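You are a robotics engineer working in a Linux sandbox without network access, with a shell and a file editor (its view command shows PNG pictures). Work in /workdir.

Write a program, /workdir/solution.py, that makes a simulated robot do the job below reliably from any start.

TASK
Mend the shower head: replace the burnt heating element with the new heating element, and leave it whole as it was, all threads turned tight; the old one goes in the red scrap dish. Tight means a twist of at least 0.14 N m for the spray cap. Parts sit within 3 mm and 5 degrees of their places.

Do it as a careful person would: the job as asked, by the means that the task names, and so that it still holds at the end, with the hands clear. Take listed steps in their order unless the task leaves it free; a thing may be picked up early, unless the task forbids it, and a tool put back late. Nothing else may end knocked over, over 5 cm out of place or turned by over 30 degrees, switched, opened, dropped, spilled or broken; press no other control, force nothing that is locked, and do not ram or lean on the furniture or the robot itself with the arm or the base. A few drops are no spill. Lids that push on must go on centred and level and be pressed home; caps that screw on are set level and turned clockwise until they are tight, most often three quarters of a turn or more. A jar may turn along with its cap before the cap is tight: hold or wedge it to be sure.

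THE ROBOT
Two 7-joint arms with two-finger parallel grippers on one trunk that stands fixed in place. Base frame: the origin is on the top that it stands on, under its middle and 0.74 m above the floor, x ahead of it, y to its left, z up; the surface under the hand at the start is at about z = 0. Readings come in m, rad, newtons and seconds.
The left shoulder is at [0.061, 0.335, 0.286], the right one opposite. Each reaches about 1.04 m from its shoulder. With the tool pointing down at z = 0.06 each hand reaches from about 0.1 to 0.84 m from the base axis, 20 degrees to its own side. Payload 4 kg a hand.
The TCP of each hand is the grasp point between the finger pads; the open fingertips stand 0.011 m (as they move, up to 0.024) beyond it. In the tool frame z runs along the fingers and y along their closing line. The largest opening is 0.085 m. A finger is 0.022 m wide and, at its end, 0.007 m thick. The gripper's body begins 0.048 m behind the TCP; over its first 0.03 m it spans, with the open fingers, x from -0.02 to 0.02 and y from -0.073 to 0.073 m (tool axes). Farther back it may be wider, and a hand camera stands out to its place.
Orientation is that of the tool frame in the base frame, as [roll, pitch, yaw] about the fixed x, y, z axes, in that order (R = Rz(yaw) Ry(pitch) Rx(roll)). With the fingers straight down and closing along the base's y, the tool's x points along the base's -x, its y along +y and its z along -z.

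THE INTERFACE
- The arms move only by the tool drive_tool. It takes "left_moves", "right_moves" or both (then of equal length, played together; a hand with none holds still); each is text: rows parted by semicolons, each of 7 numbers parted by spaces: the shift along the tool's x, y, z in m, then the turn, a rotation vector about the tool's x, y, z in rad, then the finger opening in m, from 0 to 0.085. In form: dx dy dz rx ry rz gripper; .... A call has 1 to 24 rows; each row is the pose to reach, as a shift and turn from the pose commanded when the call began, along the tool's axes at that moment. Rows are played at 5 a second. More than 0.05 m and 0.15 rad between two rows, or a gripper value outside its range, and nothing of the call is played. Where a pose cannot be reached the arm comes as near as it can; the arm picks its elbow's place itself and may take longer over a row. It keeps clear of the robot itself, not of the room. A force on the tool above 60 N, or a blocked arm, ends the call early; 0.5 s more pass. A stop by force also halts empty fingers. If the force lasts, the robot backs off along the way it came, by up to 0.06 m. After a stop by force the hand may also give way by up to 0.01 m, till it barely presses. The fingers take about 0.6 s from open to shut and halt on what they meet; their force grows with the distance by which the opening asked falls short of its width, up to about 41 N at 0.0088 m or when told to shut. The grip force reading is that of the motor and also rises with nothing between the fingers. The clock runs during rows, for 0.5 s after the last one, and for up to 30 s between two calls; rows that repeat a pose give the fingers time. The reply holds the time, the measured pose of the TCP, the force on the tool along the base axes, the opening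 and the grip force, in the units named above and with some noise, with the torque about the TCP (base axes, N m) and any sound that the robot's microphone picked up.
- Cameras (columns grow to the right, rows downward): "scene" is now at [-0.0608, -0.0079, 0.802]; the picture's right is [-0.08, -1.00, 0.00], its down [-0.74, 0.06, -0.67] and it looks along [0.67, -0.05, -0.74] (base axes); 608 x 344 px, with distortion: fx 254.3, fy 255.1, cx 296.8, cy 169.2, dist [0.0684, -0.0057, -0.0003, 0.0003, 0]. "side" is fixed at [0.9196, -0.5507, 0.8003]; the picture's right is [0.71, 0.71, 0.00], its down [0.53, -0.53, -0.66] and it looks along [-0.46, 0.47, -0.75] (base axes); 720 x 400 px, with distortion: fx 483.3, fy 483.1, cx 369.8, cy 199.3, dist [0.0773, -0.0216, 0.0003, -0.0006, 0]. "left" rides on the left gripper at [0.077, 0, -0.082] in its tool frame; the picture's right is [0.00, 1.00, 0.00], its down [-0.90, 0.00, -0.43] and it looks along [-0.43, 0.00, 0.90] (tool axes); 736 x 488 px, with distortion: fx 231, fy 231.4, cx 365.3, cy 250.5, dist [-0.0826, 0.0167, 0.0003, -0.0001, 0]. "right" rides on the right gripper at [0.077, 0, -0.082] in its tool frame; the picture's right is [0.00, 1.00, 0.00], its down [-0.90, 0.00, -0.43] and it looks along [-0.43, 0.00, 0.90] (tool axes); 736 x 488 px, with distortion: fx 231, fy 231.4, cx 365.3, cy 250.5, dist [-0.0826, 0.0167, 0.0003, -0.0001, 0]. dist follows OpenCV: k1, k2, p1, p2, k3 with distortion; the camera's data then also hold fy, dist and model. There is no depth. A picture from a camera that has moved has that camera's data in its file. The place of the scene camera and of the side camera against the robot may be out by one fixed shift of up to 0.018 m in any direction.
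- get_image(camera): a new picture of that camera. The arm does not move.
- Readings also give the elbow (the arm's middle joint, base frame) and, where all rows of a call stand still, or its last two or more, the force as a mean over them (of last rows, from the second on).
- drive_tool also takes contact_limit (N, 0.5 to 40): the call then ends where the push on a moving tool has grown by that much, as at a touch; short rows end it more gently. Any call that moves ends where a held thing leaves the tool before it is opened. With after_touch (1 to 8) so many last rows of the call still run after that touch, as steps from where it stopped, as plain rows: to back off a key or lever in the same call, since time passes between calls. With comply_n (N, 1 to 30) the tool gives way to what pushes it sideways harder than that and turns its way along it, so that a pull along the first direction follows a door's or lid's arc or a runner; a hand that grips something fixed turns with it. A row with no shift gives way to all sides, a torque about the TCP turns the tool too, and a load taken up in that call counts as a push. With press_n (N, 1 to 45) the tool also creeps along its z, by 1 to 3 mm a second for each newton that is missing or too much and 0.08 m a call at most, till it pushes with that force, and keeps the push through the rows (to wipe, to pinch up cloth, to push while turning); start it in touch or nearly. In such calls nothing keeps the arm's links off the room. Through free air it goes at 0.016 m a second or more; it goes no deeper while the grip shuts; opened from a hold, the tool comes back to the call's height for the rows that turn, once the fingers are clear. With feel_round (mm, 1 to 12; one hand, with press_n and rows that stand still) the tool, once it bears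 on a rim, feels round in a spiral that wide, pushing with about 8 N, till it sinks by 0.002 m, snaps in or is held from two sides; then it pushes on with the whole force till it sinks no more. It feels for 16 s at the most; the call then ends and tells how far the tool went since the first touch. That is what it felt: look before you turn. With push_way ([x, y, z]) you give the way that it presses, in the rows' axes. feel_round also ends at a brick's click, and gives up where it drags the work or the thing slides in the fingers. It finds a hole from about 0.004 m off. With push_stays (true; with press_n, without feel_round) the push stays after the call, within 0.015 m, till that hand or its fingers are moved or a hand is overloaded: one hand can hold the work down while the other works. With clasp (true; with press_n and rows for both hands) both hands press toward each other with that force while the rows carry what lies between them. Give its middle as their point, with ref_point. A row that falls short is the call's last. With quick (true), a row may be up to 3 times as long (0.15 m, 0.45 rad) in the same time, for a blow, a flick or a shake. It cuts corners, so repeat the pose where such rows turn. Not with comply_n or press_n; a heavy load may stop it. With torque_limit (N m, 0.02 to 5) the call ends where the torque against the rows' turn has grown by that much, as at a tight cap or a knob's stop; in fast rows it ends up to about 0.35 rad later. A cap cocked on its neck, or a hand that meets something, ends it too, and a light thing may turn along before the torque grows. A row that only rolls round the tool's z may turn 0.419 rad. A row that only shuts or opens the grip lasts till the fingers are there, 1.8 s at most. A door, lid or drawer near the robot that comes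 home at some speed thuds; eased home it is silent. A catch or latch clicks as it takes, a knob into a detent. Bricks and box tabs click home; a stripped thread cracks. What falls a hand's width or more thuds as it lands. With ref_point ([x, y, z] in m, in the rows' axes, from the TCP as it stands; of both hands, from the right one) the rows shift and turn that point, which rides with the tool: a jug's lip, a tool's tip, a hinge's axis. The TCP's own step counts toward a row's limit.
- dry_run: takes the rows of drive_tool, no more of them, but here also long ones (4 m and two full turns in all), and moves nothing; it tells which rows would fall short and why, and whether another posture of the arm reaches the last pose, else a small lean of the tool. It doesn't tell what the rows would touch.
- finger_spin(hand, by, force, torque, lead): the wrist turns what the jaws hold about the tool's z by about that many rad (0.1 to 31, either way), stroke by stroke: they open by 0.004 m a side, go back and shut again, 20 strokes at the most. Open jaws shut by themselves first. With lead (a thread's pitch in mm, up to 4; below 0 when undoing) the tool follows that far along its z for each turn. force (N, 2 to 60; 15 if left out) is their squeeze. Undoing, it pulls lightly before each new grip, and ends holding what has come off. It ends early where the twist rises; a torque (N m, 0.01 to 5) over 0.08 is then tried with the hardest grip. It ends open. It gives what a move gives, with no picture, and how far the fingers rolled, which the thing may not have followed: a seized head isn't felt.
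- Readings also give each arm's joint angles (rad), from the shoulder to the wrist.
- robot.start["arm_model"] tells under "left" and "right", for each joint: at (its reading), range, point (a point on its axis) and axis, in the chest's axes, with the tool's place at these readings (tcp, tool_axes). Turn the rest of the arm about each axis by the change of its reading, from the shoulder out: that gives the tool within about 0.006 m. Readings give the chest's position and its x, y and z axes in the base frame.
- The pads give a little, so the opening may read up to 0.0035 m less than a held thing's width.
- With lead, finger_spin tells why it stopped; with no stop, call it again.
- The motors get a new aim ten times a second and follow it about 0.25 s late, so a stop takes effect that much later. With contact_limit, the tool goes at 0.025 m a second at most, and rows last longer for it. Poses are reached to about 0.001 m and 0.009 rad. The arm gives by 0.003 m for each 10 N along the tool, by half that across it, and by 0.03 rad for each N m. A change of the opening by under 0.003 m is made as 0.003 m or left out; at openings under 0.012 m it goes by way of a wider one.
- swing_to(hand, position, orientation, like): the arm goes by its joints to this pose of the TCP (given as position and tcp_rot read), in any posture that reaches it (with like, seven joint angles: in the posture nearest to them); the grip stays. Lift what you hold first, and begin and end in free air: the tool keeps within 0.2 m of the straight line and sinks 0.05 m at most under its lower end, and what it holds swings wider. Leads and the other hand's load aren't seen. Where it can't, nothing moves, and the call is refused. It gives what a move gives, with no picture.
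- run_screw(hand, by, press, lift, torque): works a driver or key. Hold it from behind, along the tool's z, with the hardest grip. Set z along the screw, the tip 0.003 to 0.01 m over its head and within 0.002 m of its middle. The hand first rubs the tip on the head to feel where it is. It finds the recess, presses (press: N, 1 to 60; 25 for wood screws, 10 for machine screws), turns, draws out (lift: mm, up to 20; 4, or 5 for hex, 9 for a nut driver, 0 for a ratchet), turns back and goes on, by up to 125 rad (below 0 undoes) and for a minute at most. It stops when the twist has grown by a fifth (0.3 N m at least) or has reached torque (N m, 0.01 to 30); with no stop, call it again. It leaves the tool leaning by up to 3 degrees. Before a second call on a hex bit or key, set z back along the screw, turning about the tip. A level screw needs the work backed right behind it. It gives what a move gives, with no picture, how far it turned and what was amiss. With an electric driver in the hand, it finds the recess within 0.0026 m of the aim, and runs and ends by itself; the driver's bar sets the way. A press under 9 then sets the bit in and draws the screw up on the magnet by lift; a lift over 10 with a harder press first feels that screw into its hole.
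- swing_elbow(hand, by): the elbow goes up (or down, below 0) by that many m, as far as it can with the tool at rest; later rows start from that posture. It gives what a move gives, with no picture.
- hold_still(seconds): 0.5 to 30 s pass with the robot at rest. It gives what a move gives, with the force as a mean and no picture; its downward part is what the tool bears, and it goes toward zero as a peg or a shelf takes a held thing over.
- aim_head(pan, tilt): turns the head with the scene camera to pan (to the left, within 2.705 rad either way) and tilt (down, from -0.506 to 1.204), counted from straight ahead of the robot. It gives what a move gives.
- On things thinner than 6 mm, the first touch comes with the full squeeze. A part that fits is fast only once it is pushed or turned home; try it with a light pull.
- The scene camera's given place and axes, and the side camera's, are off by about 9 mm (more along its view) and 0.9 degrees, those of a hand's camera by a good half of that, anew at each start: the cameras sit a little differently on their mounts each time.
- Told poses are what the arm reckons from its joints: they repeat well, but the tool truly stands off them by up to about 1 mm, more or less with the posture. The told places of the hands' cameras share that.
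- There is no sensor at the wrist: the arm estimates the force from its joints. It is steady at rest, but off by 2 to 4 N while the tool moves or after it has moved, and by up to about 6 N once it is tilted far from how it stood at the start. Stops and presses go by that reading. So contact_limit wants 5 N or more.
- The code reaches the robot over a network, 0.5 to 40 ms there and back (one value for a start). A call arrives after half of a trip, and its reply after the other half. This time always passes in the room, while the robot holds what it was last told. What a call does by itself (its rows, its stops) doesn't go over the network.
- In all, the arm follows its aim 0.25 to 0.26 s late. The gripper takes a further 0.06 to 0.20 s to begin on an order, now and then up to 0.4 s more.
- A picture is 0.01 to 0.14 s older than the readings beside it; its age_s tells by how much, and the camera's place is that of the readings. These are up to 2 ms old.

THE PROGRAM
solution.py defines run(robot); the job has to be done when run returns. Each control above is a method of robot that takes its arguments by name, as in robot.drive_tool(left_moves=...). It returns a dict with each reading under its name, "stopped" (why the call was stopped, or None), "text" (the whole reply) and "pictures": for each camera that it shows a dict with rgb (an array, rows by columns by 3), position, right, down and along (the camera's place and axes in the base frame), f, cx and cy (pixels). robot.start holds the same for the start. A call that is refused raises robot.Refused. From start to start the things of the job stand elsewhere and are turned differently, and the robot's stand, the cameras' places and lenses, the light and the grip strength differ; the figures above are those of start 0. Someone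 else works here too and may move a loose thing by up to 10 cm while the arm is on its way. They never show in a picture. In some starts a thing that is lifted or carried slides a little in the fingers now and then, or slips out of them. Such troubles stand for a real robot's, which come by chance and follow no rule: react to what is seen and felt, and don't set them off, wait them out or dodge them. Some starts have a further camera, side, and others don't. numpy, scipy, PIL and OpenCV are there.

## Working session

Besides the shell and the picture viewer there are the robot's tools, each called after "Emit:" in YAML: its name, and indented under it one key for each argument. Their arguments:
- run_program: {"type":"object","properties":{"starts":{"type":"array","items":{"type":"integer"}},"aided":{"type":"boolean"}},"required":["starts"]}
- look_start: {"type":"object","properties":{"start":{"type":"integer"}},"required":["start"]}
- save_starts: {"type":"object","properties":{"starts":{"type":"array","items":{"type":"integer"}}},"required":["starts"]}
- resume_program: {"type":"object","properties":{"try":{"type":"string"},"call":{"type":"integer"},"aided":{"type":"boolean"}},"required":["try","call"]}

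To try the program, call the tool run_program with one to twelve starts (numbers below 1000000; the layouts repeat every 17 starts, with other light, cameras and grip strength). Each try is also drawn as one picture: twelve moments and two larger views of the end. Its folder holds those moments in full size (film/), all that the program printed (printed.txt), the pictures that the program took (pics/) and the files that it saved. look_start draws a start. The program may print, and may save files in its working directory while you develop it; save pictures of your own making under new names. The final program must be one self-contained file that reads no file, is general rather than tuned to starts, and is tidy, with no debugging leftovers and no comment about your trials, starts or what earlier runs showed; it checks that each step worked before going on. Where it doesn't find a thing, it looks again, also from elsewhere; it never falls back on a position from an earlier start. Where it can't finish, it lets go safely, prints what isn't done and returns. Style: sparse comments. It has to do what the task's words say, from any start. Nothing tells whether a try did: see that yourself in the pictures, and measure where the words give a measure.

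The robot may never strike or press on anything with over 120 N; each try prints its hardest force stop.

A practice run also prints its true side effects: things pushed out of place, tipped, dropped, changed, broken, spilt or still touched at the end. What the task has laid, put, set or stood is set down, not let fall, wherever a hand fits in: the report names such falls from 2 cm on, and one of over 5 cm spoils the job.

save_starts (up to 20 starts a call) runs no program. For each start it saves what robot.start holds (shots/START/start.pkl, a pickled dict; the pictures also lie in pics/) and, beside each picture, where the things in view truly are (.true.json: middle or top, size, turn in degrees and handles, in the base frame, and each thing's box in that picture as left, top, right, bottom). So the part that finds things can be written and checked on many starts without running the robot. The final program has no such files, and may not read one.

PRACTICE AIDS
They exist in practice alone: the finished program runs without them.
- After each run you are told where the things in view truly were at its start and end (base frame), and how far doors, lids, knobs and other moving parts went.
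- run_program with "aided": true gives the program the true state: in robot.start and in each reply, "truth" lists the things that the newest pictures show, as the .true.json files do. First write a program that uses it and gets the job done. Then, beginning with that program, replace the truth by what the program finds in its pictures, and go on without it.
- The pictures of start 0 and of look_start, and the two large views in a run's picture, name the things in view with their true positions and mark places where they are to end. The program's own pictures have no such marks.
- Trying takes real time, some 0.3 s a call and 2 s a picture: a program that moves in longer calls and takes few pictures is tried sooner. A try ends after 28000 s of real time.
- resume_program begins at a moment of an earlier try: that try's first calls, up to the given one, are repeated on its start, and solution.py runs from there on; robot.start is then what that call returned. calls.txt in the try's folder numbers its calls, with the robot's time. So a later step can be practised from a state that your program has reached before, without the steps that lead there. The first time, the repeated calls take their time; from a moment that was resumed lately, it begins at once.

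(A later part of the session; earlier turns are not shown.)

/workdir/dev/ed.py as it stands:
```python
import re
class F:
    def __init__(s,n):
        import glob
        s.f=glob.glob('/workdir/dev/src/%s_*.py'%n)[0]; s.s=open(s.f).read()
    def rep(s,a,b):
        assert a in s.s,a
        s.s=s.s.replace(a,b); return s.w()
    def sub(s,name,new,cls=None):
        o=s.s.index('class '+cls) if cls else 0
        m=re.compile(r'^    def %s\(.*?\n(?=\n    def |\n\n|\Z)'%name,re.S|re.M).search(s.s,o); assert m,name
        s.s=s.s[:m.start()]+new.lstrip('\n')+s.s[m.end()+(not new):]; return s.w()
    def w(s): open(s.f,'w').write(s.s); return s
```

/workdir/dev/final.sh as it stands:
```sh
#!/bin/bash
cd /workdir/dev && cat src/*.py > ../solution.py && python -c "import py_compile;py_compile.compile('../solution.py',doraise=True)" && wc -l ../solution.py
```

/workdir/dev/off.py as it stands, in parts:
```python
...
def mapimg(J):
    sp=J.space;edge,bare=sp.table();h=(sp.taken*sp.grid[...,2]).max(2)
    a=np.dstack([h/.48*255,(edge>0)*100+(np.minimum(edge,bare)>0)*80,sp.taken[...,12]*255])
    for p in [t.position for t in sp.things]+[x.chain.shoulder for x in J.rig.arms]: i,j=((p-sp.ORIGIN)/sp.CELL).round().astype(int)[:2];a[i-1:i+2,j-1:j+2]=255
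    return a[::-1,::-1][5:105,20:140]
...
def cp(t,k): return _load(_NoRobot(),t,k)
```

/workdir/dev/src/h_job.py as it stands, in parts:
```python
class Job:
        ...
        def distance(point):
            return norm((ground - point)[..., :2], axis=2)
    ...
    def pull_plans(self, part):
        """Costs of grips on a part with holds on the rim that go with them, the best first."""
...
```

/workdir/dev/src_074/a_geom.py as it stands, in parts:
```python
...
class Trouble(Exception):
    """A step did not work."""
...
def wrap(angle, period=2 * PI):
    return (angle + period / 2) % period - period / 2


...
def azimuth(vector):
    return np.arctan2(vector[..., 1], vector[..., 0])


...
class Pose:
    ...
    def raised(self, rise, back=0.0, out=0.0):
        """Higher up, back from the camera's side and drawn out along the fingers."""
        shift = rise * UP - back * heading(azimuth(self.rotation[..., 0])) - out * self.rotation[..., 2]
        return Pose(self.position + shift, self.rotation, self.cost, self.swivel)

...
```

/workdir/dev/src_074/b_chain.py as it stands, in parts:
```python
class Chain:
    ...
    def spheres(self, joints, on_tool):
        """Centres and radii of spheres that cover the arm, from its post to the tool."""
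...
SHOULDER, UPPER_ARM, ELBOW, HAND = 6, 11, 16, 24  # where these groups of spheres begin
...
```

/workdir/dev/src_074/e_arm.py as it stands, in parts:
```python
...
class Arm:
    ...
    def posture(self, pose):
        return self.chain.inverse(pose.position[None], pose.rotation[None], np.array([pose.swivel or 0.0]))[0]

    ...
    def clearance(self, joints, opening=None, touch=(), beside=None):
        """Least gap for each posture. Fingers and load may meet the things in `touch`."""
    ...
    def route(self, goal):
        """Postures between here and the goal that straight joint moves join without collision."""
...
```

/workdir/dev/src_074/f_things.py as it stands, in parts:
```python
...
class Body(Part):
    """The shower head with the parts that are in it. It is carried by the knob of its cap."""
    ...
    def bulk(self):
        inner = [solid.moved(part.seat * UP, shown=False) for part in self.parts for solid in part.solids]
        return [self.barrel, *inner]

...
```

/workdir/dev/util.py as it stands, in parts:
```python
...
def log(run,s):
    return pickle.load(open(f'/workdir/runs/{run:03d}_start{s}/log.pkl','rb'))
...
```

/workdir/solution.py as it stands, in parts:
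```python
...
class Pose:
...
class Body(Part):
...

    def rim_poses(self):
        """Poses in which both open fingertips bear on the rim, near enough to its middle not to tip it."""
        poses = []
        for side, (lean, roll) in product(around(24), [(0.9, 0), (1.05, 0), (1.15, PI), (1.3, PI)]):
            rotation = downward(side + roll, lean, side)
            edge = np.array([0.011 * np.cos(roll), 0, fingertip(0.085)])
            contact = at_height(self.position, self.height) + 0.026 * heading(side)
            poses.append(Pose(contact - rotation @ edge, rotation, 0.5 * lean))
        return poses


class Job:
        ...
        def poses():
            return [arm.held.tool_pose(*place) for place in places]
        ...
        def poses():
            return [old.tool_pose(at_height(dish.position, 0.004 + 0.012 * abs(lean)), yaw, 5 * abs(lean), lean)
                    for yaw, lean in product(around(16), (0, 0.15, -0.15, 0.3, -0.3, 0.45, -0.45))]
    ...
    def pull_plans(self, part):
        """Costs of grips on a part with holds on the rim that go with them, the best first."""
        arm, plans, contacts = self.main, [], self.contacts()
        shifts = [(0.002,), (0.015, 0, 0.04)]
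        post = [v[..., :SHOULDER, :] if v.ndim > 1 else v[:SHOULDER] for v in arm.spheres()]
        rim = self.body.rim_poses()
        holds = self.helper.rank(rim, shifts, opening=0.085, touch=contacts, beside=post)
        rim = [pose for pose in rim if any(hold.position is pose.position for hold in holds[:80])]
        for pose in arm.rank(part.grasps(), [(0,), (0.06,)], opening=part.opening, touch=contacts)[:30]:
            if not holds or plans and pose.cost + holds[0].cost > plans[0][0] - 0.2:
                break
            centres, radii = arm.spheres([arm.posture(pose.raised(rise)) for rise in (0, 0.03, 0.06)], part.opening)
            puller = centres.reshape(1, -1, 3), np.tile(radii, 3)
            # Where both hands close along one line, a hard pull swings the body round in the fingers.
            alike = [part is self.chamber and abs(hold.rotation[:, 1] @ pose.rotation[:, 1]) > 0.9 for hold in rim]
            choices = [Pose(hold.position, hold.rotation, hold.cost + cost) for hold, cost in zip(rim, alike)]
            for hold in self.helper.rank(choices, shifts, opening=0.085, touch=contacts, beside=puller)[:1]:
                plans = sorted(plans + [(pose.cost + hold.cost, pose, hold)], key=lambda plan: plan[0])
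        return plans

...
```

```bash
cd /workdir/dev; cat > t53.py <<'E'
from off import *
import sys,time
def parts(self, joints):
    centres, radii = self.spheres(joints)
    tips = len(radii) - 4
    def apart(group, others, bulk):
        gaps = (cdist(centres[:, group].reshape(-1, 3), others) - bulk).min(1, initial=1)
        return gaps.reshape(len(centres), -1) - radii[group]
    (others,), bulk = self.partner.spheres()
    g=dict(space=self.rig.space.distance(centres[:, ELBOW:], []) - radii[ELBOW:], hand=apart(slice(UPPER_ARM, None), others[HAND:], bulk[HAND:]), arm=apart(slice(UPPER_ARM, None), others[:HAND], bulk[:HAND]), mast=apart(slice(UPPER_ARM, None), *self.rig.mast))
    return {k:(round(float(v.min()),3),int(v.argmin())) for k,v in g.items()}
ims=[]
for t in sys.argv[1:]:
    J=cp(t,7); S,L=pickle.load(open(f'/workdir/runs/{t}/log.pkl','rb'))
    plans=J.pull_plans(J.chamber)
    for c,p,h in plans[:3]: print(t,'cost %.2f'%c,'main',J.main.posture(p),'hold side %.2f lean %.2f'%(azimuth(-h.rotation[:,2]),np.arccos(-h.rotation[2,2])),'cam up',h.rotation[2,0]>0,J.helper.posture(h))
    c,p,h=plans[0]
    J.rig.reading[J.main.side+'_joint angles']=J.main.posture(p.raised(0.04)); J.rig.reading[J.main.side+'_grip_width']=0.062
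    q=J.helper.posture(h.raised(0.015,out=0.04))
    print('  rest',J.helper.joints,'gap',J.helper.clearance(q[None]),parts(J.helper,q[None]))
    im=cv2.resize(mapimg(J).astype(np.uint8),None,fx=5,fy=5,interpolation=cv2.INTER_NEAREST); sp=J.space
    n0,n1=sp.taken.shape[:2]
    px=lambda c:(int(((n1-1-(c[1]-sp.ORIGIN[1])/sp.CELL)-20+.5)*5),int(((n0-1-(c[0]-sp.ORIGIN[0])/sp.CELL)-5+.5)*5))
    for (cs,),rs,col in ((*J.main.spheres(),(0,255,255)),(*J.helper.spheres(q),(255,255,255)),(*J.helper.spheres(),(160,160,160))):
        for cc,r in zip(cs,rs): cv2.circle(im,px(cc),int(r/sp.CELL*5),col,1)
    ims.append(im)
    used=[e for e in L if 'hold_down' in e['who'] and 'touch_down' in e['who']]
    for e in used: print('  used',e['right_joint angles'],e['left_joint angles'])
cv2.imwrite('/workdir/v/a.png',np.hstack(ims))
E
python t53.py 077_start224 077_start207 077_start190
```

```text
077_start224 cost 1.44 main [ 0.763   0.6887  0.      1.6184 -0.0001  0.8345  1.5935] hold side -2.62 lean 1.30 cam up True [ 1.4158  1.1469  0.      1.6666  1.1383  1.4288 -2.8334]
077_start224 cost 1.44 main [ 0.763   0.6887  0.      1.6184 -0.0001  0.8345  1.8553] hold side -2.36 lean 1.30 cam up True [ 1.342   1.2259  0.      1.3581  0.9593  1.613  -2.6755]
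077_start224 cost 1.44 main [ 0.763   0.6887  0.      1.6184 -0.0001  0.8345  1.3317] hold side -2.62 lean 1.30 cam up True [ 1.4158  1.1469  0.      1.6666  1.1383  1.4288 -2.8334]
  rest [-1.082 -0.031  0.113  0.955  0.009  1.92   0.   ] gap [0.0126] {'space': (0.024, 25), 'hand': (0.013, 30), 'arm': (0.063, 12), 'mast': (0.024, 5)}
  used [0.742, 0.63, -0.033, 1.574, 0.023, 0.937, 1.834] [0.328, 1.038, 0.367, 1.621, -1.162, 1.532, -0.361]
  used [0.496, 0.681, -0.44, 1.562, 0.328, 0.977, 2.646] [0.278, 1.11, -0.024, 1.148, -0.586, 1.581, -0.607]
077_start207 cost 1.41 main [0.8048 0.687  0.     1.6222 0.     0.8325 1.8136] hold side -2.36 lean 1.30 cam up True [ 1.3639  1.2051  0.      1.4302  0.939   1.5924 -2.7236]
077_start207 cost 1.42 main [ 0.8048  0.687   0.      1.6222 -0.      0.8325  1.5518] hold side -2.36 lean 1.30 cam up True [ 1.3639  1.2051  0.      1.4302  0.939   1.5924 -2.7236]
077_start207 cost 1.43 main [ 0.8048  0.687   0.      1.6222 -0.      0.8325  1.29  ] hold side -2.36 lean 1.30 cam up True [ 1.3639  1.2051  0.      1.4302  0.939   1.5924 -2.7236]
  rest [-0.915 -0.035  0.271  0.958  0.012  1.922 -0.009] gap [0.0128] {'space': (0.025, 25), 'hand': (0.013, 30), 'arm': (0.037, 11), 'mast': (0.053, 3)}
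  used [0.796, 0.625, -0.012, 1.583, 0.005, 0.93, 1.286] [0.129, 1.084, -0.044, 1.405, -0.754, 1.466, -0.536]
  used [0.532, 0.682, -0.45, 1.566, 0.34, 0.974, 2.69] [0.264, 1.08, -0.016, 1.232, -0.585, 1.552, -0.562]
077_start190 cost 1.35 main [0.7604 0.6875 0.     1.6209 0.0001 0.8331 1.5959] hold side -2.62 lean 1.30 cam up True [ 1.416   1.1479  0.      1.6615  1.1376  1.4306 -2.8292]
077_start190 cost 1.36 main [0.7604 0.6875 0.     1.6209 0.0001 0.8331 1.3341] hold side -2.62 lean 1.30 cam up True [ 1.416   1.1479  0.      1.6615  1.1376  1.4306 -2.8292]
077_start190 cost 1.37 main [0.7604 0.6875 0.     1.6209 0.0001 0.8331 1.0723] hold side -2.62 lean 1.30 cam up True [ 1.416   1.1479  0.      1.6615  1.1376  1.4306 -2.8292]
  rest [-1.04  -0.033  0.152  0.958  0.007  1.918 -0.007] gap [0.0129] {'space': (0.024, 25), 'hand': (0.013, 30), 'arm': (0.062, 12), 'mast': (0.028, 5)}
  used [0.675, 0.632, -0.133, 1.581, 0.093, 0.935, 1.52] [1.449, 1.15, 0.049, 1.66, 1.108, 1.4, -2.812]
  used [0.761, 0.628, 0.0, 1.585, 0.002, 0.927, -0.288] [1.34, 0.819, 0.026, 2.032, 1.326, 0.922, 0.368]
```

View /workdir/v/a.png

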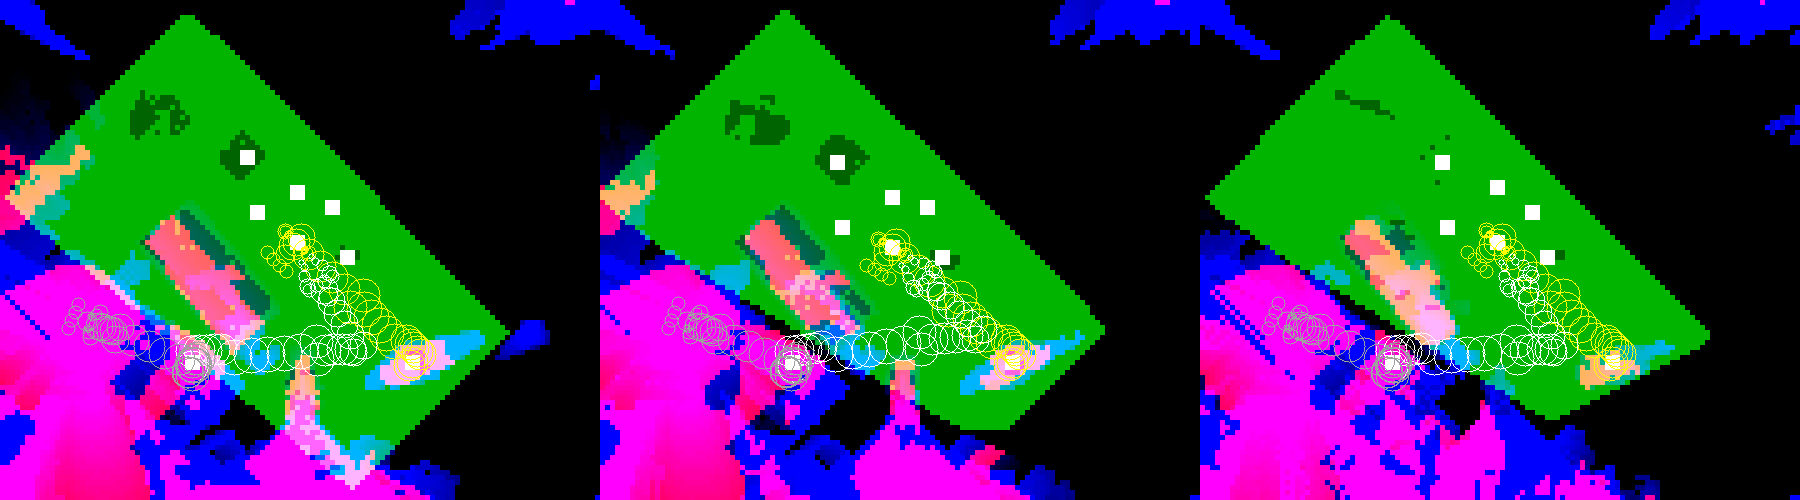

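```bash
cd /workdir/dev; cat > t54.py <<'E'
from off import *
import sys,time
Trouble.__init__=Exception.__init__
_rp=Body.rim_poses
for t in sys.argv[1:]:
  out=[]
  for k,name in ((7,'chamber'),(8,'old')):
    try: J=cp(t,k)
    except Exception as e: continue
    part=getattr(J,name); avoid=azimuth(J.main.chain.shoulder-J.body.position); r0=dict(J.rig.reading); last=None; passed=list(J.helper.passed)
    for w in (0,1):
        def rp(self):
            ps=_rp(self)
            for p in ps: p.cost+=w*max(np.cos(azimuth(-p.rotation[:,2])-avoid),0)**2
            return ps
        Body.rim_poses=rp; J.rig.reading=dict(r0); J.helper.shunned=[]; J.helper.passed=list(passed)
        plans=J.pull_plans(part)
        if not plans: out.append('none'); continue
        c,p,h=plans[0]; q=J.helper.posture(h)
        if last is not None and np.allclose(last,q): out.append('same'); continue
        last=q
        J.rig.reading[J.main.side+'_joint angles']=J.main.posture(p.raised(0.04)); J.rig.reading[J.main.side+'_grip_width']=part.opening; J.rig.reading[J.helper.side+'_grip_width']=0.085
        t0=time.process_time()
        try: n=len(J.helper.route(h.raised(0.015,out=0.04)))
        except Trouble: n='FAIL'
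        out.append('a%.0f phi%.0f c%.2f %s %.0fs'%(np.degrees(abs(wrap(azimuth(-h.rotation[:,2])-avoid))),np.degrees(np.arccos(min(1,abs(p.rotation[:,1]@h.rotation[:,1])))),c,n,time.process_time()-t0))
    out.append('|')
  if out: print(t,'L%d'%(int(t[9:])%17),' > '.join(out).replace('> | >','|'),flush=True)
E
ls -d ../runs/0{49,50,54,58,71,77}_* | xargs -n1 basename | OMP_NUM_THREADS=1 timeout 570 xargs -n4 -P2 python t54.py 2>&1 | sort -k2,2V | cut -c1-150
```

```text
049_start153 L0 a22 phi90 c1.31 5 6s > a82 phi90 c1.48 5 0s | a97 phi43 c1.01 5 0s > same > |
049_start154 L1 a173 phi90 c1.41 4 0s > same | a128 phi66 c0.86 4 0s > same > |
050_start155 L2 a138 phi90 c1.26 3 0s > same | a48 phi10 c0.76 5 1s > a138 phi80 c0.83 3 0s > |
058_start189 L2 a14 phi90 c1.27 6 11s > a134 phi75 c1.51 5 9s | a134 phi18 c1.00 5 4s > same > |
050_start156 L3 a16 phi90 c1.52 FAIL 21s > a166 phi75 c1.59 7 7s | a16 phi2 c0.84 7 21s > a179 phi13 c0.99 5 7s > |
054_start190 L3 a14 phi90 c1.39 FAIL 17s > a164 phi90 c1.54 5 7s | a14 phi10 c0.76 5 18s > a166 phi10 c1.08 5 8s > |
077_start190 L3 a14 phi75 c1.35 8 21s > a179 phi75 c2.01 4 9s | a29 phi12 c0.81 FAIL 24s > same > |
077_start207 L3 a1 phi75 c1.41 FAIL 20s > a179 phi75 c1.47 5 8s | a16 phi7 c0.80 FAIL 23s > a164 phi7 c0.95 4 8s > |
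077_start224 L3 a14 phi75 c1.44 9 20s > a164 phi90 c1.53 5 7s | a29 phi16 c0.82 FAIL 23s > a166 phi1 c0.94 4 3s > |
049_start140 L4 a22 phi90 c1.30 5 6s > a67 phi75 c1.72 6 2s | a82 phi8 c0.94 5 1s > same > |
050_start157 L4 a20 phi90 c1.34 7 6s > a80 phi75 c1.54 6 2s | a20 phi48 c0.99 5 6s > a95 phi57 c1.14 5 1s > |
054_start191 L4 a20 phi75 c1.33 7 7s > a80 phi90 c1.45 6 1s | a20 phi57 c1.00 6 8s > a80 phi63 c1.16 5 2s > |
058_start140 L4 a22 phi90 c1.30 6 6s > a67 phi75 c1.73 6 1s | a82 phi9 c0.94 5 0s > same > |
058_start191 L4 a20 phi90 c1.32 6 6s > a80 phi90 c1.48 6 1s | a20 phi50 c0.99 6 8s > a80 phi70 c1.09 5 2s > |
071_start140 L4 a22 phi90 c1.30 5 6s > a67 phi75 c1.73 6 2s | a82 phi10 c0.98 6 0s > same > |
071_start191 L4 a18 phi90 c1.23 7 7s > a48 phi90 c1.95 8 8s | a48 phi17 c0.80 8 8s > a63 phi2 c1.25 8 8s > |
050_start158 L5 a138 phi90 c1.26 3 0s > same | a48 phi15 c0.77 5 1s > a138 phi75 c0.84 3 0s > |
054_start192 L5 a137 phi90 c1.28 3 0s > same | a137 phi66 c0.82 3 0s > same > |
050_start159 L6 a9 phi90 c1.43 FAIL 16s > a54 phi90 c2.13 8 12s | a24 phi14 c0.75 5 9s > a54 phi16 c1.32 7 8s > |
054_start193 L6 a8 phi75 c1.38 9 14s > a53 phi90 c2.09 9 9s | a23 phi17 c0.76 8 8s > a53 phi13 c1.31 6 9s > |
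050_start160 L7 a129 phi90 c1.57 4 0s > same | a144 phi9 c1.02 4 0s > same > |
054_start194 L7 a129 phi75 c1.58 4 0s > same | a144 phi10 c1.01 4 0s > same > |
058_start194 L7 a129 phi75 c1.59 4 0s > same | a144 phi8 c1.02 4 0s > same > |
049_start144 L8 a20 phi90 c1.33 5 6s > a65 phi90 c1.66 5 0s | a20 phi46 c0.98 6 3s > a110 phi44 c1.44 5 1s > |
050_start161 L8 a20 phi90 c1.33 5 5s > a50 phi90 c2.01 7 3s | a50 phi25 c1.02 7 3s > a110 phi35 c1.27 5 1s > |
071_start127 L8 a21 phi90 c1.32 5 6s > a66 phi90 c1.63 6 2s | a20 phi52 c1.03 5 8s > a80 phi68 c1.37 6 1s > |
071_start161 L8 a20 phi90 c1.33 5 6s > a50 phi90 c2.01 7 4s | a50 phi22 c1.02 6 3s > a110 phi38 c1.31 4 0s > |
049_start145 L9 a22 phi90 c1.31 8 8s > a52 phi90 c1.99 10 8s | a22 phi48 c0.97 6 8s > a82 phi72 c1.47 6 3s > |
050_start162 L9 a22 phi90 c1.29 7 6s > a67 phi75 c1.68 7 6s | a22 phi52 c0.96 7 7s > a67 phi83 c1.55 7 6s > |
054_start196 L9 a22 phi90 c1.30 5 5s > a97 phi90 c1.46 4 1s | a22 phi52 c0.97 6 8s > a97 phi53 c1.11 5 1s > |
049_start146 L10 a41 phi75 c1.85 7 9s > same | a41 phi7 c0.98 6 8s > same > |
050_start163 L10 a131 phi75 c1.54 4 1s > same | a131 phi76 c1.04 4 1s > same > |
054_start197 L10 a131 phi90 c1.56 4 1s > same | a56 phi18 c0.91 6 2s > a131 phi87 c1.00 4 1s > |
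071_start214 L10 a130 phi90 c1.56 4 1s > same | a130 phi89 c0.95 4 1s > same > |
049_start147 L11 a18 phi90 c1.22 6 10s > a93 phi90 c1.61 10 11s | a18 phi35 c0.86 6 8s > a93 phi40 c1.24 5 5s > |
054_start198 L11 a16 phi90 c1.23 6 10s > a61 phi90 c1.87 9 10s | a46 phi7 c0.76 7 8s > a61 phi8 c1.14 9 8s > |
058_start164 L11 a18 phi90 c1.23 6 9s > a93 phi75 c1.64 7 11s | a18 phi37 c0.86 8 9s > a93 phi38 c1.20 7 3s > |
049_start148 L12 a14 phi90 c1.26 6 11s > a89 phi90 c1.69 7 7s | a14 phi7 c0.77 7 8s > a59 phi52 c1.42 6 6s > |
050_start148 L12 a14 phi90 c1.27 6 10s > a89 phi90 c1.69 5 9s | a14 phi5 c0.77 6 7s > a59 phi50 c1.43 7 2s > |
050_start165 L12 a18 phi75 c1.26 7 6s > a48 phi90 c1.94 8 7s | a18 phi14 c0.82 6 9s > a63 phi59 c1.59 7 8s > |
054_start199 L12 a17 phi90 c1.22 6 10s > a92 phi75 c1.69 FAIL 11s | a18 phi6 c0.76 6 8s > a93 phi69 c1.54 5 5s > |
058_start165 L12 a18 phi90 c1.31 7 8s > a93 phi75 c1.69 10 11s | a18 phi3 c0.80 6 9s > a48 phi33 c1.46 8 9s > |
049_start149 L13 a138 phi90 c1.25 3 0s > same | a48 phi12 c0.78 5 1s > a138 phi78 c0.86 3 0s > |
054_start200 L13 a138 phi75 c1.26 3 0s > same | a48 phi10 c0.78 5 1s > a138 phi80 c0.85 3 0s > |
049_start150 L14 a138 phi90 c1.25 3 0s > same | a123 phi6 c0.74 4 0s > same > |
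054_start201 L14 a138 phi90 c1.23 3 0s > same | a123 phi10 c0.73 4 0s > same > |
049_start151 L15 a175 phi90 c1.28 3 0s > same | a175 phi71 c0.85 4 0s > same > |
058_start185 L15 a177 phi90 c1.28 4 0s > same | a162 phi62 c0.88 4 0s > same > |
049_start152 L16 a50 phi90 c1.43 9 7s > same | a50 phi83 c0.89 7 7s > same > |
```

```bash
cd /workdir/dev; sed -i 's/for w in (0,1):/for w in (0.4,):/' t54.py; ls -d ../runs/0{49,50,54,58,71,77}_* | xargs -n1 basename | OMP_NUM_THREADS=1 timeout 570 xargs -n4 -P2 python t54.py 2>&1 | sort -k2,2V | sed 's/_start/_/;s/ > |//' | cut -c1-90 | paste - -
```

```text
049_153 L0 a82 phi90 c1.47 5 0s | a97 phi43 c1.01 5 0s	049_154 L1 a173 phi90 c1.41 4 0s | a128 phi66 c0.86 4 0s
050_155 L2 a138 phi90 c1.26 3 0s | a138 phi80 c0.83 3 0s	058_189 L2 a134 phi75 c1.51 6 8s | a134 phi18 c1.00 5 4s
050_156 L3 a166 phi75 c1.59 7 7s | a31 phi17 c1.17 FAIL 21s	054_190 L3 a164 phi90 c1.54 5 8s | a14 phi10 c1.13 5 20s
077_190 L3 a14 phi75 c1.73 8 20s | a29 phi12 c1.12 FAIL 22s	077_207 L3 a179 phi75 c1.47 5 7s | a164 phi7 c0.95 4 8s
077_224 L3 a164 phi90 c1.53 6 7s | a29 phi16 c1.12 FAIL 22s	049_140 L4 a67 phi75 c1.63 6 2s | a82 phi8 c0.95 5 1s
050_157 L4 a80 phi75 c1.52 5 2s | a95 phi57 c1.14 5 1s	054_191 L4 a80 phi90 c1.44 5 1s | a80 phi63 c1.14 6 2s
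058_140 L4 a67 phi75 c1.64 6 2s | a82 phi9 c0.95 5 0s	058_191 L4 a80 phi90 c1.47 5 1s | a80 phi70 c1.07 6 2s
071_140 L4 a67 phi75 c1.64 6 2s | a82 phi10 c0.99 6 0s	071_191 L4 a18 phi90 c1.59 7 7s | a48 phi17 c0.98 8 8s
050_158 L5 a138 phi90 c1.26 3 0s | a138 phi75 c0.84 3 0s	054_192 L5 a137 phi90 c1.28 3 0s | a137 phi66 c0.82 3 0s
050_159 L6 a39 phi75 c1.80 7 10s | a39 phi1 c1.00 6 7s	054_193 L6 a38 phi90 c1.73 7 9s | a38 phi2 c1.01 6 7s
050_160 L7 a129 phi90 c1.57 4 0s | a144 phi9 c1.02 4 0s	054_194 L7 a129 phi75 c1.58 4 0s | a144 phi10 c1.01 4 0s
058_194 L7 a129 phi75 c1.59 4 0s | a144 phi8 c1.02 4 0s	049_144 L8 a65 phi90 c1.56 5 0s | a20 phi46 c1.33 6 3s
050_161 L8 a20 phi90 c1.68 5 6s | a50 phi25 c1.18 7 3s	071_127 L8 a66 phi90 c1.53 6 2s | a80 phi68 c1.35 6 6s
071_161 L8 a20 phi90 c1.68 5 6s | a50 phi22 c1.19 6 3s	049_145 L9 a22 phi90 c1.65 8 7s | a22 phi48 c1.32 6 8s
050_162 L9 a67 phi75 c1.59 9 7s | a22 phi52 c1.30 7 8s	054_196 L9 a97 phi90 c1.46 5 1s | a97 phi53 c1.11 5 1s
049_146 L10 a41 phi75 c2.08 7 9s | a41 phi7 c1.21 6 8s	050_163 L10 a131 phi75 c1.54 4 1s | a131 phi76 c1.04 4 1s
054_197 L10 a131 phi90 c1.56 4 1s | a131 phi87 c1.00 4 1s	071_214 L10 a130 phi90 c1.56 4 1s | a130 phi89 c0.95 4 1s
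049_147 L11 a18 phi90 c1.58 6 9s | a18 phi35 c1.22 6 8s	054_198 L11 a16 phi90 c1.60 6 10s | a46 phi7 c0.95 7 8s
058_164 L11 a18 phi90 c1.59 6 9s | a93 phi38 c1.20 6 5s	049_148 L12 a14 phi90 c1.63 6 10s | a29 phi22 c1.13 8 8s
050_148 L12 a14 phi90 c1.64 6 10s | a29 phi20 c1.11 5 8s	050_165 L12 a18 phi75 c1.62 7 7s | a18 phi14 c1.18 6 10s
054_199 L12 a17 phi90 c1.58 6 11s | a18 phi6 c1.13 6 8s	058_165 L12 a18 phi90 c1.67 7 7s | a33 phi18 c1.08 7 9s
049_149 L13 a138 phi90 c1.25 3 0s | a138 phi78 c0.86 3 0s	054_200 L13 a138 phi75 c1.26 3 0s | a138 phi80 c0.85 3 0s
049_150 L14 a138 phi90 c1.25 3 0s | a123 phi6 c0.74 4 0s	054_201 L14 a138 phi90 c1.23 3 0s | a123 phi10 c0.73 4 0s
049_151 L15 a175 phi90 c1.28 3 0s | a175 phi71 c0.85 4 0s	058_185 L15 a177 phi90 c1.28 4 0s | a162 phi62 c0.88 4 0s
049_152 L16 a50 phi90 c1.59 9 7s | a50 phi83 c1.06 7 7s	
```

```bash
cd /workdir/dev; python - <<'E'
from ed import F
F('h').rep("""        rim = self.body.rim_poses()
""","""        rim = self.body.rim_poses(crowded=azimuth(arm.chain.shoulder - self.body.position))
""")
F('f').rep("def rim_poses(self):","def rim_poses(self, crowded):").rep("""            poses.append(Pose(contact - rotation @ edge, rotation, 0.5 * lean))
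""","""            cost = 0.5 * lean + 0.5 * max(np.cos(side - crowded), 0) ** 2
            poses.append(Pose(contact - rotation @ edge, rotation, cost))
""")
E
grep -n "rim_poses" src/*.py; cat > t55.py <<'E'
from off import *
J=cp('077_start207',7); print(J.pull_plans(J.chamber)[0][0])
E
python t55.py; ./final.sh; python unused.py; awk 'length>120' ../solution.py | wc -l; cp -r src src_078; cp ../solution.py solution_078.py; rm -f ../runs/07[1-3]_*/log.pkl ../runs/02[12]_*/log.pkl
```

```text
src/f_things.py:318:    def rim_poses(self, crowded):
src/h_job.py:452:        rim = self.body.rim_poses(crowded=azimuth(arm.chain.shoulder - self.body.position))
1.4657634549669551
1850 ../solution.py
unused ['_', 'run']
span {'rotation'}
span {'rotation'}
0
```

Emit:
run_program:
  starts: [228,229,230,231,232,233,237,240,241,242,244,258]

```text
start 228: the program ran to its end; ended at 739 s after 466 calls; force stops 0; side effects: none; picture: runs/078_start228/film.png
truly, at the start (base frame, m): shower body middle [0.325, 0.27, 0.033], turned 123.0 degrees; new heating element middle [0.203, 0.498, 0.026], turned 64.0 degrees; spray cap middle [0.312, 0.289, 0.084], turned 123.0 degrees; shower scrap top [0.207, 0.074, 0.004], turned 93.0 degrees; red scrap dish middle [0.207, 0.074, 0.013], turned 93.0 degrees; small green tray middle [0.203, 0.498, 0.006], turned 64.0 degrees; yellow t-shirt middle [0.138, 0.75, 0.022], its own corners (two of the hem, then the upper outer ends) [[0.189, 0.773, 0.003], [0.134, 0.744, 0.002], [0.106, 0.812, 0.001], [0.182, 0.635, 0.002]], the middle of its top edge [0.093, 0.715, 0.002], 22% lying open
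truly, at the end (base frame, m): shower body middle [0.325, 0.27, 0.033], turned 124.0 degrees; new heating element middle [0.312, 0.289, 0.058], turned 124.0 degrees; spray cap middle [0.312, 0.289, 0.084], turned 118.0 degrees; burnt heating element middle [0.205, 0.073, 0.026], turned -158.0 degrees; shower scrap top [0.207, 0.074, 0.004], turned 93.0 degrees
The new element is in, the shower head is shut tight and the burnt element is in the dish.

start 229: the program ran to its end; ended at 648 s after 445 calls; force stops 0; side effects: none; picture: runs/078_start229/film.png
truly, at the start (base frame, m): shower body middle [0.617, -0.266, 0.033], turned -40.0 degrees; new heating element middle [0.829, -0.216, 0.026], turned 9.0 degrees; spray cap middle [0.634, -0.281, 0.084], turned -40.0 degrees; shower scrap top [0.426, -0.194, 0.004], turned 4.0 degrees; shower leaflet middle [0.654, 0.193, 0.133], turned 18.0 degrees; red scrap dish middle [0.426, -0.194, 0.013], turned 4.0 degrees
truly, at the end (base frame, m): shower body middle [0.617, -0.266, 0.033], turned -40.0 degrees; new heating element middle [0.634, -0.281, 0.058], turned -40.0 degrees; spray cap middle [0.634, -0.281, 0.084], turned -41.0 degrees; burnt heating element middle [0.428, -0.193, 0.026], turned 23.0 degrees; shower scrap top [0.427, -0.194, 0.004], turned 4.0 degrees
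truly, parts that move: kitchen light switch slides from 0 (shut) to 4 (open) mm: -0 at the start, -0 to -0 on the way, -0 at the end
The new element is in, the shower head is shut tight and the burnt element is in the dish.

start 230: the program ran to its end; ended at 663 s after 447 calls; force stops 0; side effects: none; picture: runs/078_start230/film.png
truly, at the start (base frame, m): shower body middle [0.663, -0.21, 0.033], turned 1.0 degrees; new heating element middle [0.879, -0.189, 0.026], turned -7.0 degrees; spray cap middle [0.685, -0.21, 0.084], turned 1.0 degrees; shower scrap top [0.427, -0.2, 0.004], turned 3.0 degrees; red scrap dish middle [0.427, -0.2, 0.013], turned 3.0 degrees; shower leaflet middle [0.661, 0.126, 0.133], turned -10.0 degrees
truly, at the end (base frame, m): shower body middle [0.663, -0.21, 0.033], turned 1.0 degrees; new heating element middle [0.686, -0.21, 0.058], turned 1.0 degrees; spray cap middle [0.686, -0.21, 0.084], turned -4.0 degrees; burnt heating element middle [0.429, -0.199, 0.026], turned 23.0 degrees; shower scrap top [0.427, -0.2, 0.004], turned 3.0 degrees
truly, parts that move: kitchen light switch slides from 0 (shut) to 4 (open) mm: -0 at the start, -0 to -0 on the way, -0 at the end
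The new element is in, the shower head is shut tight and the burnt element is in the dish.

start 231: the program ran to its end; ended at 577 s after 375 calls; force stops 0; side effects: none; picture: runs/078_start231/film.png
truly, at the start (base frame, m): shower body middle [0.318, -0.266, 0.033], turned -31.0 degrees; new heating element middle [0.558, -0.183, 0.026], turned -34.0 degrees; spray cap middle [0.338, -0.278, 0.084], turned -31.0 degrees; shower scrap top [0.124, -0.164, 0.004], turned 18.0 degrees; shower leaflet middle [0.356, 0.159, 0.133], turned 16.0 degrees; small green tray middle [0.558, -0.183, 0.006], turned -34.0 degrees
truly, at the end (base frame, m): shower body middle [0.328, -0.261, 0.033], turned -40.0 degrees; new heating element middle [0.345, -0.276, 0.058], turned -40.0 degrees; spray cap middle [0.345, -0.276, 0.084], turned -43.0 degrees; burnt heating element middle [0.124, -0.165, 0.026], turned 67.0 degrees; shower scrap top [0.124, -0.164, 0.004], turned 18.0 degrees; guava middle [0.511, 0.736, 0.395], turned -90.0 degrees
truly, parts that move: kitchen light switch slides from 0 (shut) to 4 (open) mm: -0 at the start, -0 to -0 on the way, -0 at the end
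The new element is in, the shower head is shut tight and the burnt element is in the dish.

start 232: the program ran to its end; ended at 705 s after 444 calls; force stops 0; side effects: none; picture: runs/078_start232/film.png
truly, at the start (base frame, m): shower body middle [0.636, -0.151, 0.033], turned -29.0 degrees; new heating element middle [0.855, -0.295, 0.026], turned 15.0 degrees; spray cap middle [0.656, -0.162, 0.084], turned -29.0 degrees; shower scrap top [0.442, -0.223, 0.004], turned -21.0 degrees; red scrap dish middle [0.442, -0.223, 0.013], turned -21.0 degrees; shower leaflet middle [0.669, 0.138, 0.133], turned -17.0 degrees
truly, at the end (base frame, m): shower body middle [0.636, -0.15, 0.033], turned -29.0 degrees; new heating element middle [0.656, -0.161, 0.058], turned -29.0 degrees; spray cap middle [0.656, -0.161, 0.084], turned -30.0 degrees; burnt heating element middle [0.443, -0.223, 0.026], turned -45.0 degrees; shower scrap top [0.442, -0.223, 0.004], turned -21.0 degrees
truly, parts that move: kitchen light switch slides from 0 (shut) to 4 (open) mm: -0 at the start, -0 to -0 on the way, -0 at the end
Trouble: the left arm finds no free way.
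The new element is in, the shower head is shut tight and the burnt element is in the dish.

start 233: the program ran to its end; ended at 693 s after 462 calls; force stops 1, the hardest at 91 N; side effects: none; picture: runs/078_start233/film.png
truly, at the start (base frame, m): shower body middle [0.616, -0.155, 0.033], turned 5.0 degrees; new heating element middle [0.816, -0.164, 0.026], turned -4.0 degrees; spray cap middle [0.639, -0.153, 0.084], turned 5.0 degrees; shower scrap top [0.422, -0.22, 0.004], turned -1.0 degrees; shower leaflet middle [0.695, 0.164, 0.133], turned -2.0 degrees; red scrap dish middle [0.422, -0.22, 0.013], turned -1.0 degrees
truly, at the end (base frame, m): shower body middle [0.616, -0.155, 0.033], turned 5.0 degrees; new heating element middle [0.639, -0.154, 0.058], turned 4.0 degrees; spray cap middle [0.639, -0.154, 0.084], turned 2.0 degrees; burnt heating element middle [0.424, -0.22, 0.026], turned 0.0 degrees; shower scrap top [0.422, -0.22, 0.004], turned -1.0 degrees
truly, parts that move: kitchen light switch slides from 0 (shut) to 4 (open) mm: -0 at the start, -0 to -0 on the way, -0 at the end
Trouble: the left arm was stopped on its way.
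The new element is in, the shower head is shut tight and the burnt element is in the dish.

start 237: the program ran to its end; ended at 590 s after 375 calls; force stops 0; side effects: none; picture: runs/078_start237/film.png
truly, at the start (base frame, m): shower body middle [0.426, -0.212, 0.033], turned 49.0 degrees; new heating element middle [0.662, -0.285, 0.026], turned -3.0 degrees; spray cap middle [0.441, -0.195, 0.084], turned 49.0 degrees; shower scrap top [0.22, -0.218, 0.004], turned -1.0 degrees; shower leaflet middle [0.468, 0.157, 0.133], turned 4.0 degrees
truly, at the end (base frame, m): shower body middle [0.426, -0.209, 0.033], turned 46.0 degrees; new heating element middle [0.441, -0.192, 0.058], turned 46.0 degrees; spray cap middle [0.441, -0.192, 0.084], turned 45.0 degrees; burnt heating element middle [0.222, -0.218, 0.026], turned -158.0 degrees; shower scrap top [0.22, -0.218, 0.004], turned -1.0 degrees
truly, parts that move: kitchen light switch slides from 0 (shut) to 4 (open) mm: -0 at the start, -0 to -0 on the way, -0 at the end; syrup box flap turns from 0 (shut) to 150 (open) degrees: 4 at the start, 4 to 4 on the way, 4 at the end
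The new element is in, the shower head is shut tight and the burnt element is in the dish.

start 240: the program ran to its end; ended at 742 s after 472 calls; force stops 0; side effects: none; picture: runs/078_start240/film.png
truly, at the start (base frame, m): shower body middle [0.577, -0.024, 0.033], turned 31.0 degrees; new heating element middle [0.673, 0.204, 0.026], turned 10.0 degrees; spray cap middle [0.596, -0.012, 0.084], turned 31.0 degrees; shower scrap top [0.363, -0.089, 0.004], turned 55.0 degrees; shower leaflet middle [0.308, 0.275, 0.133], turned 32.0 degrees; small green tray middle [0.673, 0.204, 0.006], turned 10.0 degrees; red scrap dish middle [0.363, -0.089, 0.013], turned 55.0 degrees
truly, at the end (base frame, m): shower body middle [0.577, -0.024, 0.033], turned 31.0 degrees; new heating element middle [0.597, -0.013, 0.058], turned 31.0 degrees; spray cap middle [0.597, -0.013, 0.084], turned 30.0 degrees; burnt heating element middle [0.364, -0.091, 0.026], turned 67.0 degrees; shower scrap top [0.363, -0.089, 0.004], turned 55.0 degrees
truly, parts that move: syrup box flap turns from 0 (shut) to 150 (open) degrees: 4 at the start, 4 to 4 on the way, 4 at the end
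The new element is in, the shower head is shut tight and the burnt element is in the dish.

start 241: the program ran to its end; ended at 750 s after 474 calls; force stops 0; side effects: none; picture: runs/078_start241/film.png
truly, at the start (base frame, m): shower body middle [0.534, -0.041, 0.033], turned 24.0 degrees; new heating element middle [0.663, 0.177, 0.026], turned 49.0 degrees; spray cap middle [0.555, -0.032, 0.084], turned 24.0 degrees; shower scrap top [0.375, -0.134, 0.004], turned 45.0 degrees; shower leaflet middle [0.319, 0.283, 0.133], turned 39.0 degrees; red scrap dish middle [0.375, -0.134, 0.013], turned 45.0 degrees; small green tray middle [0.663, 0.177, 0.006], turned 49.0 degrees
truly, at the end (base frame, m): shower body middle [0.534, -0.041, 0.033], turned 24.0 degrees; new heating element middle [0.555, -0.032, 0.058], turned 24.0 degrees; spray cap middle [0.555, -0.032, 0.084], turned 23.0 degrees; burnt heating element middle [0.373, -0.133, 0.026], turned -22.0 degrees; shower scrap top [0.375, -0.134, 0.004], turned 45.0 degrees
truly, parts that move: syrup box flap turns from 0 (shut) to 150 (open) degrees: 4 at the start, 4 to 4 on the way, 4 at the end
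The new element is in, the shower head is shut tight and the burnt element is in the dish.

start 242: the program ran to its end; ended at 677 s after 457 calls; force stops 0; side effects: none; picture: runs/078_start242/film.png
truly, at the start (base frame, m): shower body middle [0.611, -0.252, 0.033], turned -39.0 degrees; new heating element middle [0.872, -0.235, 0.026], turned 29.0 degrees; spray cap middle [0.629, -0.266, 0.084], turned -39.0 degrees; shower scrap top [0.428, -0.21, 0.004], turned 8.0 degrees; shower leaflet middle [0.672, 0.142, 0.133], turned -8.0 degrees; red scrap dish middle [0.428, -0.21, 0.013], turned 8.0 degrees
truly, at the end (base frame, m): shower body middle [0.612, -0.253, 0.033], turned -39.0 degrees; new heating element middle [0.629, -0.267, 0.058], turned -39.0 degrees; spray cap middle [0.629, -0.267, 0.084], turned -43.0 degrees; burnt heating element middle [0.427, -0.211, 0.026], turned 45.0 degrees; shower scrap top [0.428, -0.21, 0.004], turned 8.0 degrees
truly, parts that move: kitchen light switch slides from 0 (shut) to 4 (open) mm: -0 at the start, -0 to -0 on the way, -0 at the end
The new element is in, the shower head is shut tight and the burnt element is in the dish.

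start 244: the program ran to its end; ended at 652 s after 429 calls; force stops 0; side effects: none; picture: runs/078_start244/film.png
truly, at the start (base frame, m): shower body middle [0.639, -0.152, 0.033], turned -9.0 degrees; new heating element middle [0.88, -0.184, 0.026], turned 11.0 degrees; spray cap middle [0.661, -0.156, 0.084], turned -9.0 degrees; shower scrap top [0.446, -0.186, 0.004], turned -6.0 degrees; shower leaflet middle [0.682, 0.169, 0.133], turned 8.0 degrees; red scrap dish middle [0.446, -0.186, 0.013], turned -6.0 degrees
truly, at the end (base frame, m): shower body middle [0.639, -0.152, 0.033], turned -9.0 degrees; new heating element middle [0.662, -0.156, 0.058], turned -9.0 degrees; spray cap middle [0.662, -0.156, 0.084], turned -15.0 degrees; burnt heating element middle [0.448, -0.186, 0.026], turned 23.0 degrees; shower scrap top [0.446, -0.186, 0.004], turned -6.0 degrees
truly, parts that move: kitchen light switch slides from 0 (shut) to 4 (open) mm: -0 at the start, -0 to -0 on the way, -0 at the end
The new element is in, the shower head is shut tight and the burnt element is in the dish.

start 258: the program ran to its end; ended at 731 s after 455 calls; force stops 0; side effects: none; picture: runs/078_start258/film.png
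truly, at the start (base frame, m): shower body middle [0.534, -0.041, 0.033], turned 24.0 degrees; new heating element middle [0.663, 0.177, 0.026], turned 49.0 degrees; spray cap middle [0.555, -0.032, 0.084], turned 24.0 degrees; shower scrap top [0.375, -0.134, 0.004], turned 45.0 degrees; shower leaflet middle [0.319, 0.283, 0.133], turned 39.0 degrees; red scrap dish middle [0.375, -0.134, 0.013], turned 45.0 degrees; small green tray middle [0.663, 0.177, 0.006], turned 49.0 degrees
truly, at the end (base frame, m): shower body middle [0.535, -0.041, 0.033], turned 24.0 degrees; new heating element middle [0.555, -0.032, 0.058], turned 24.0 degrees; spray cap middle [0.555, -0.032, 0.084], turned 25.0 degrees; burnt heating element middle [0.374, -0.133, 0.026], turned -23.0 degrees; shower scrap top [0.375, -0.134, 0.004], turned 45.0 degrees
truly, parts that move: syrup box flap turns from 0 (shut) to 150 (open) degrees: 4 at the start, 4 to 4 on the way, 4 at the end
The new element is in, the shower head is shut tight and the burnt element is in the dish.
```

```bash
cd /workdir; grep -v "s \(drive_tool\|swing_to\|get_image\|aim_head\)$" runs/078_start233/calls.txt | head; awk '{printf "%s%s", (NR%10==1?" ["$1"@"int($2)"]":""), substr($4,1,1)}' runs/078_start233/calls.txt; echo; ls runs/078_start233/film
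```

```text
 [1@1]ddddssssss [11@31]sdgdgdgdga [21@40]gagagssssg [31@55]sgsssssssg [41@72]ssgsgssgsg [51@87]sgsgsgsggd [61@114]dgdddddddd [71@123]gsgddddgds [81@136]sgdgdddddd [91@144]dddgsgdddd [101@156]dssgdddddd [111@171]dgdddddssd [121@201]gddddddddd [131@218]gdsssgdddd [141@234]dsgddddddd [151@244]ddgssgdddd [161@255]ddsdgsssss [171@276]gdddddddgd [181@289]dddddddddd [191@301]ddddddddds [201@316]ssssssgddd [211@332]dddsgsssss [221@348]ddddssssdd [231@363]dgsssssgdd [241@379]dddgdddddd [251@389]dddddddddd [261@403]dsssssssgd [271@419]dddgdssgsg [281@430]dddddgssgd [291@441]gddddddddd [301@469]ddgdsgdddd [311@481]dgsdgdgddd [321@489]dddddddddd [331@502]ddgddddddd [341@512]dddddddddd [351@525]gdsgdddddd [361@536]gsdgdgdddd [371@546]dddgdsdgdd [381@556]dddgssgdgd [391@570]ddddddddss [401@599]gddddddddd [411@618]dddsssgddd [421@642]dddddgdgdg [431@655]dgdgdddddd [441@666]gdsgdddddd [451@677]dgsgddddgs [461@690]ss
00_0s.png
01_32s.png
02_57s.png
03_81s.png
04_129s.png
05_162s.png
06_231s.png
07_291s.png
08_400s.png
09_494s.png
10_651s.png
11_693s.png
```

View /workdir/runs/078_start233/film.png

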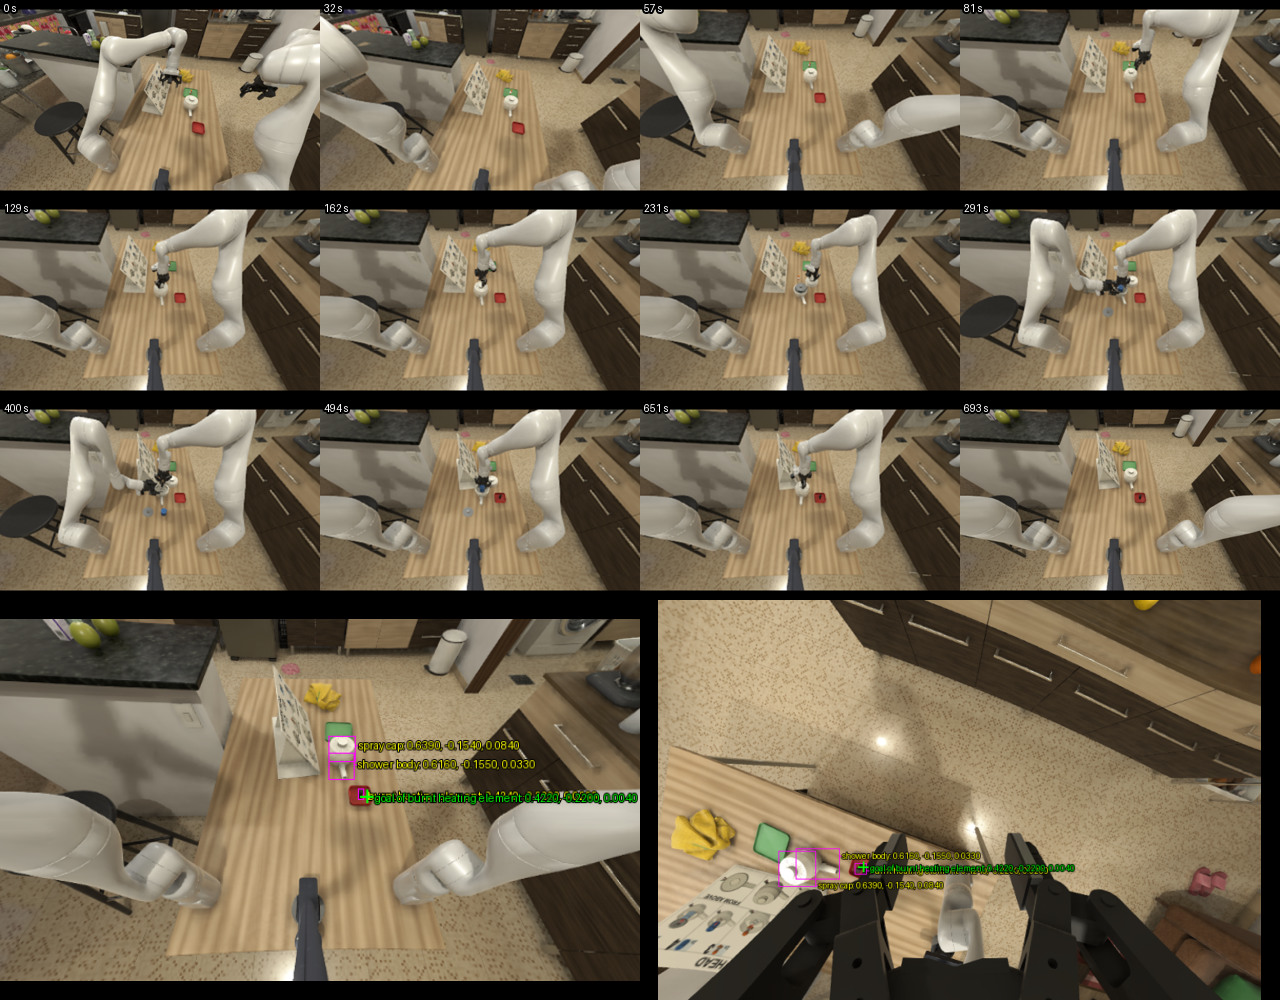

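```bash
cd /workdir; sed -n 212,228p runs/078_start233/calls.txt | tr '\n' ';'; cat > solution.py <<'E'
def run(robot):
    s = robot.start
    print([l for l in s['text'].splitlines() if l.startswith(('left_p', 'left_j', 'left_f', 'left_t', 'right_j', 'stop', 'heard'))], s.get('stopped'))
    print([t for t in robot.get_image(camera='scene')['truth'] if 'leaf' in t['name']])
E
cat dev/audit.py | head -60
```

```text
212 333.5 s drive_tool;213 334.4 s drive_tool;214 336.6 s swing_to;215 336.7 s get_image;216 339.6 s swing_to;217 341.2 s swing_to;218 343.5 s swing_to;219 345.8 s swing_to;220 347.1 s swing_to;221 348.0 s drive_tool;222 349.3 s drive_tool;223 350.9 s drive_tool;224 351.8 s drive_tool;225 354.3 s swing_to;226 356.8 s swing_to;227 358.3 s swing_to;228 359.7 s swing_to;import pickle,glob,sys,numpy as np
for d in sorted(glob.glob('/workdir/runs/*/log.pkl')):
    n=d.split('/')[3]
    if not int(sys.argv[1])<=int(n[:3])<=int(sys.argv[-1]): continue
    S,L=pickle.load(open(d,'rb'));seen={};out=[]
    for k,e in enumerate(L,1):
        for t in e.get('truth',[]):
            m=t['name']
            if 'centre' not in t or any(w in m for w in('shower body','element','spray cap','baffle','chamber')): continue
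            c=np.r_[t['centre'],t.get('yaw',0)/1000];o=seen.setdefault(m,[])
            if all(abs(c-x).max()>.004 for x in o):
                if len(o)>=1+(m=='guava'): out.append(f"{k} {m} {(1000*(c-o[0])).round()} {'/'.join(e['who'][:4])}")
                o.append(c)
    if out: print(n,'; '.join(out[:3]))
```

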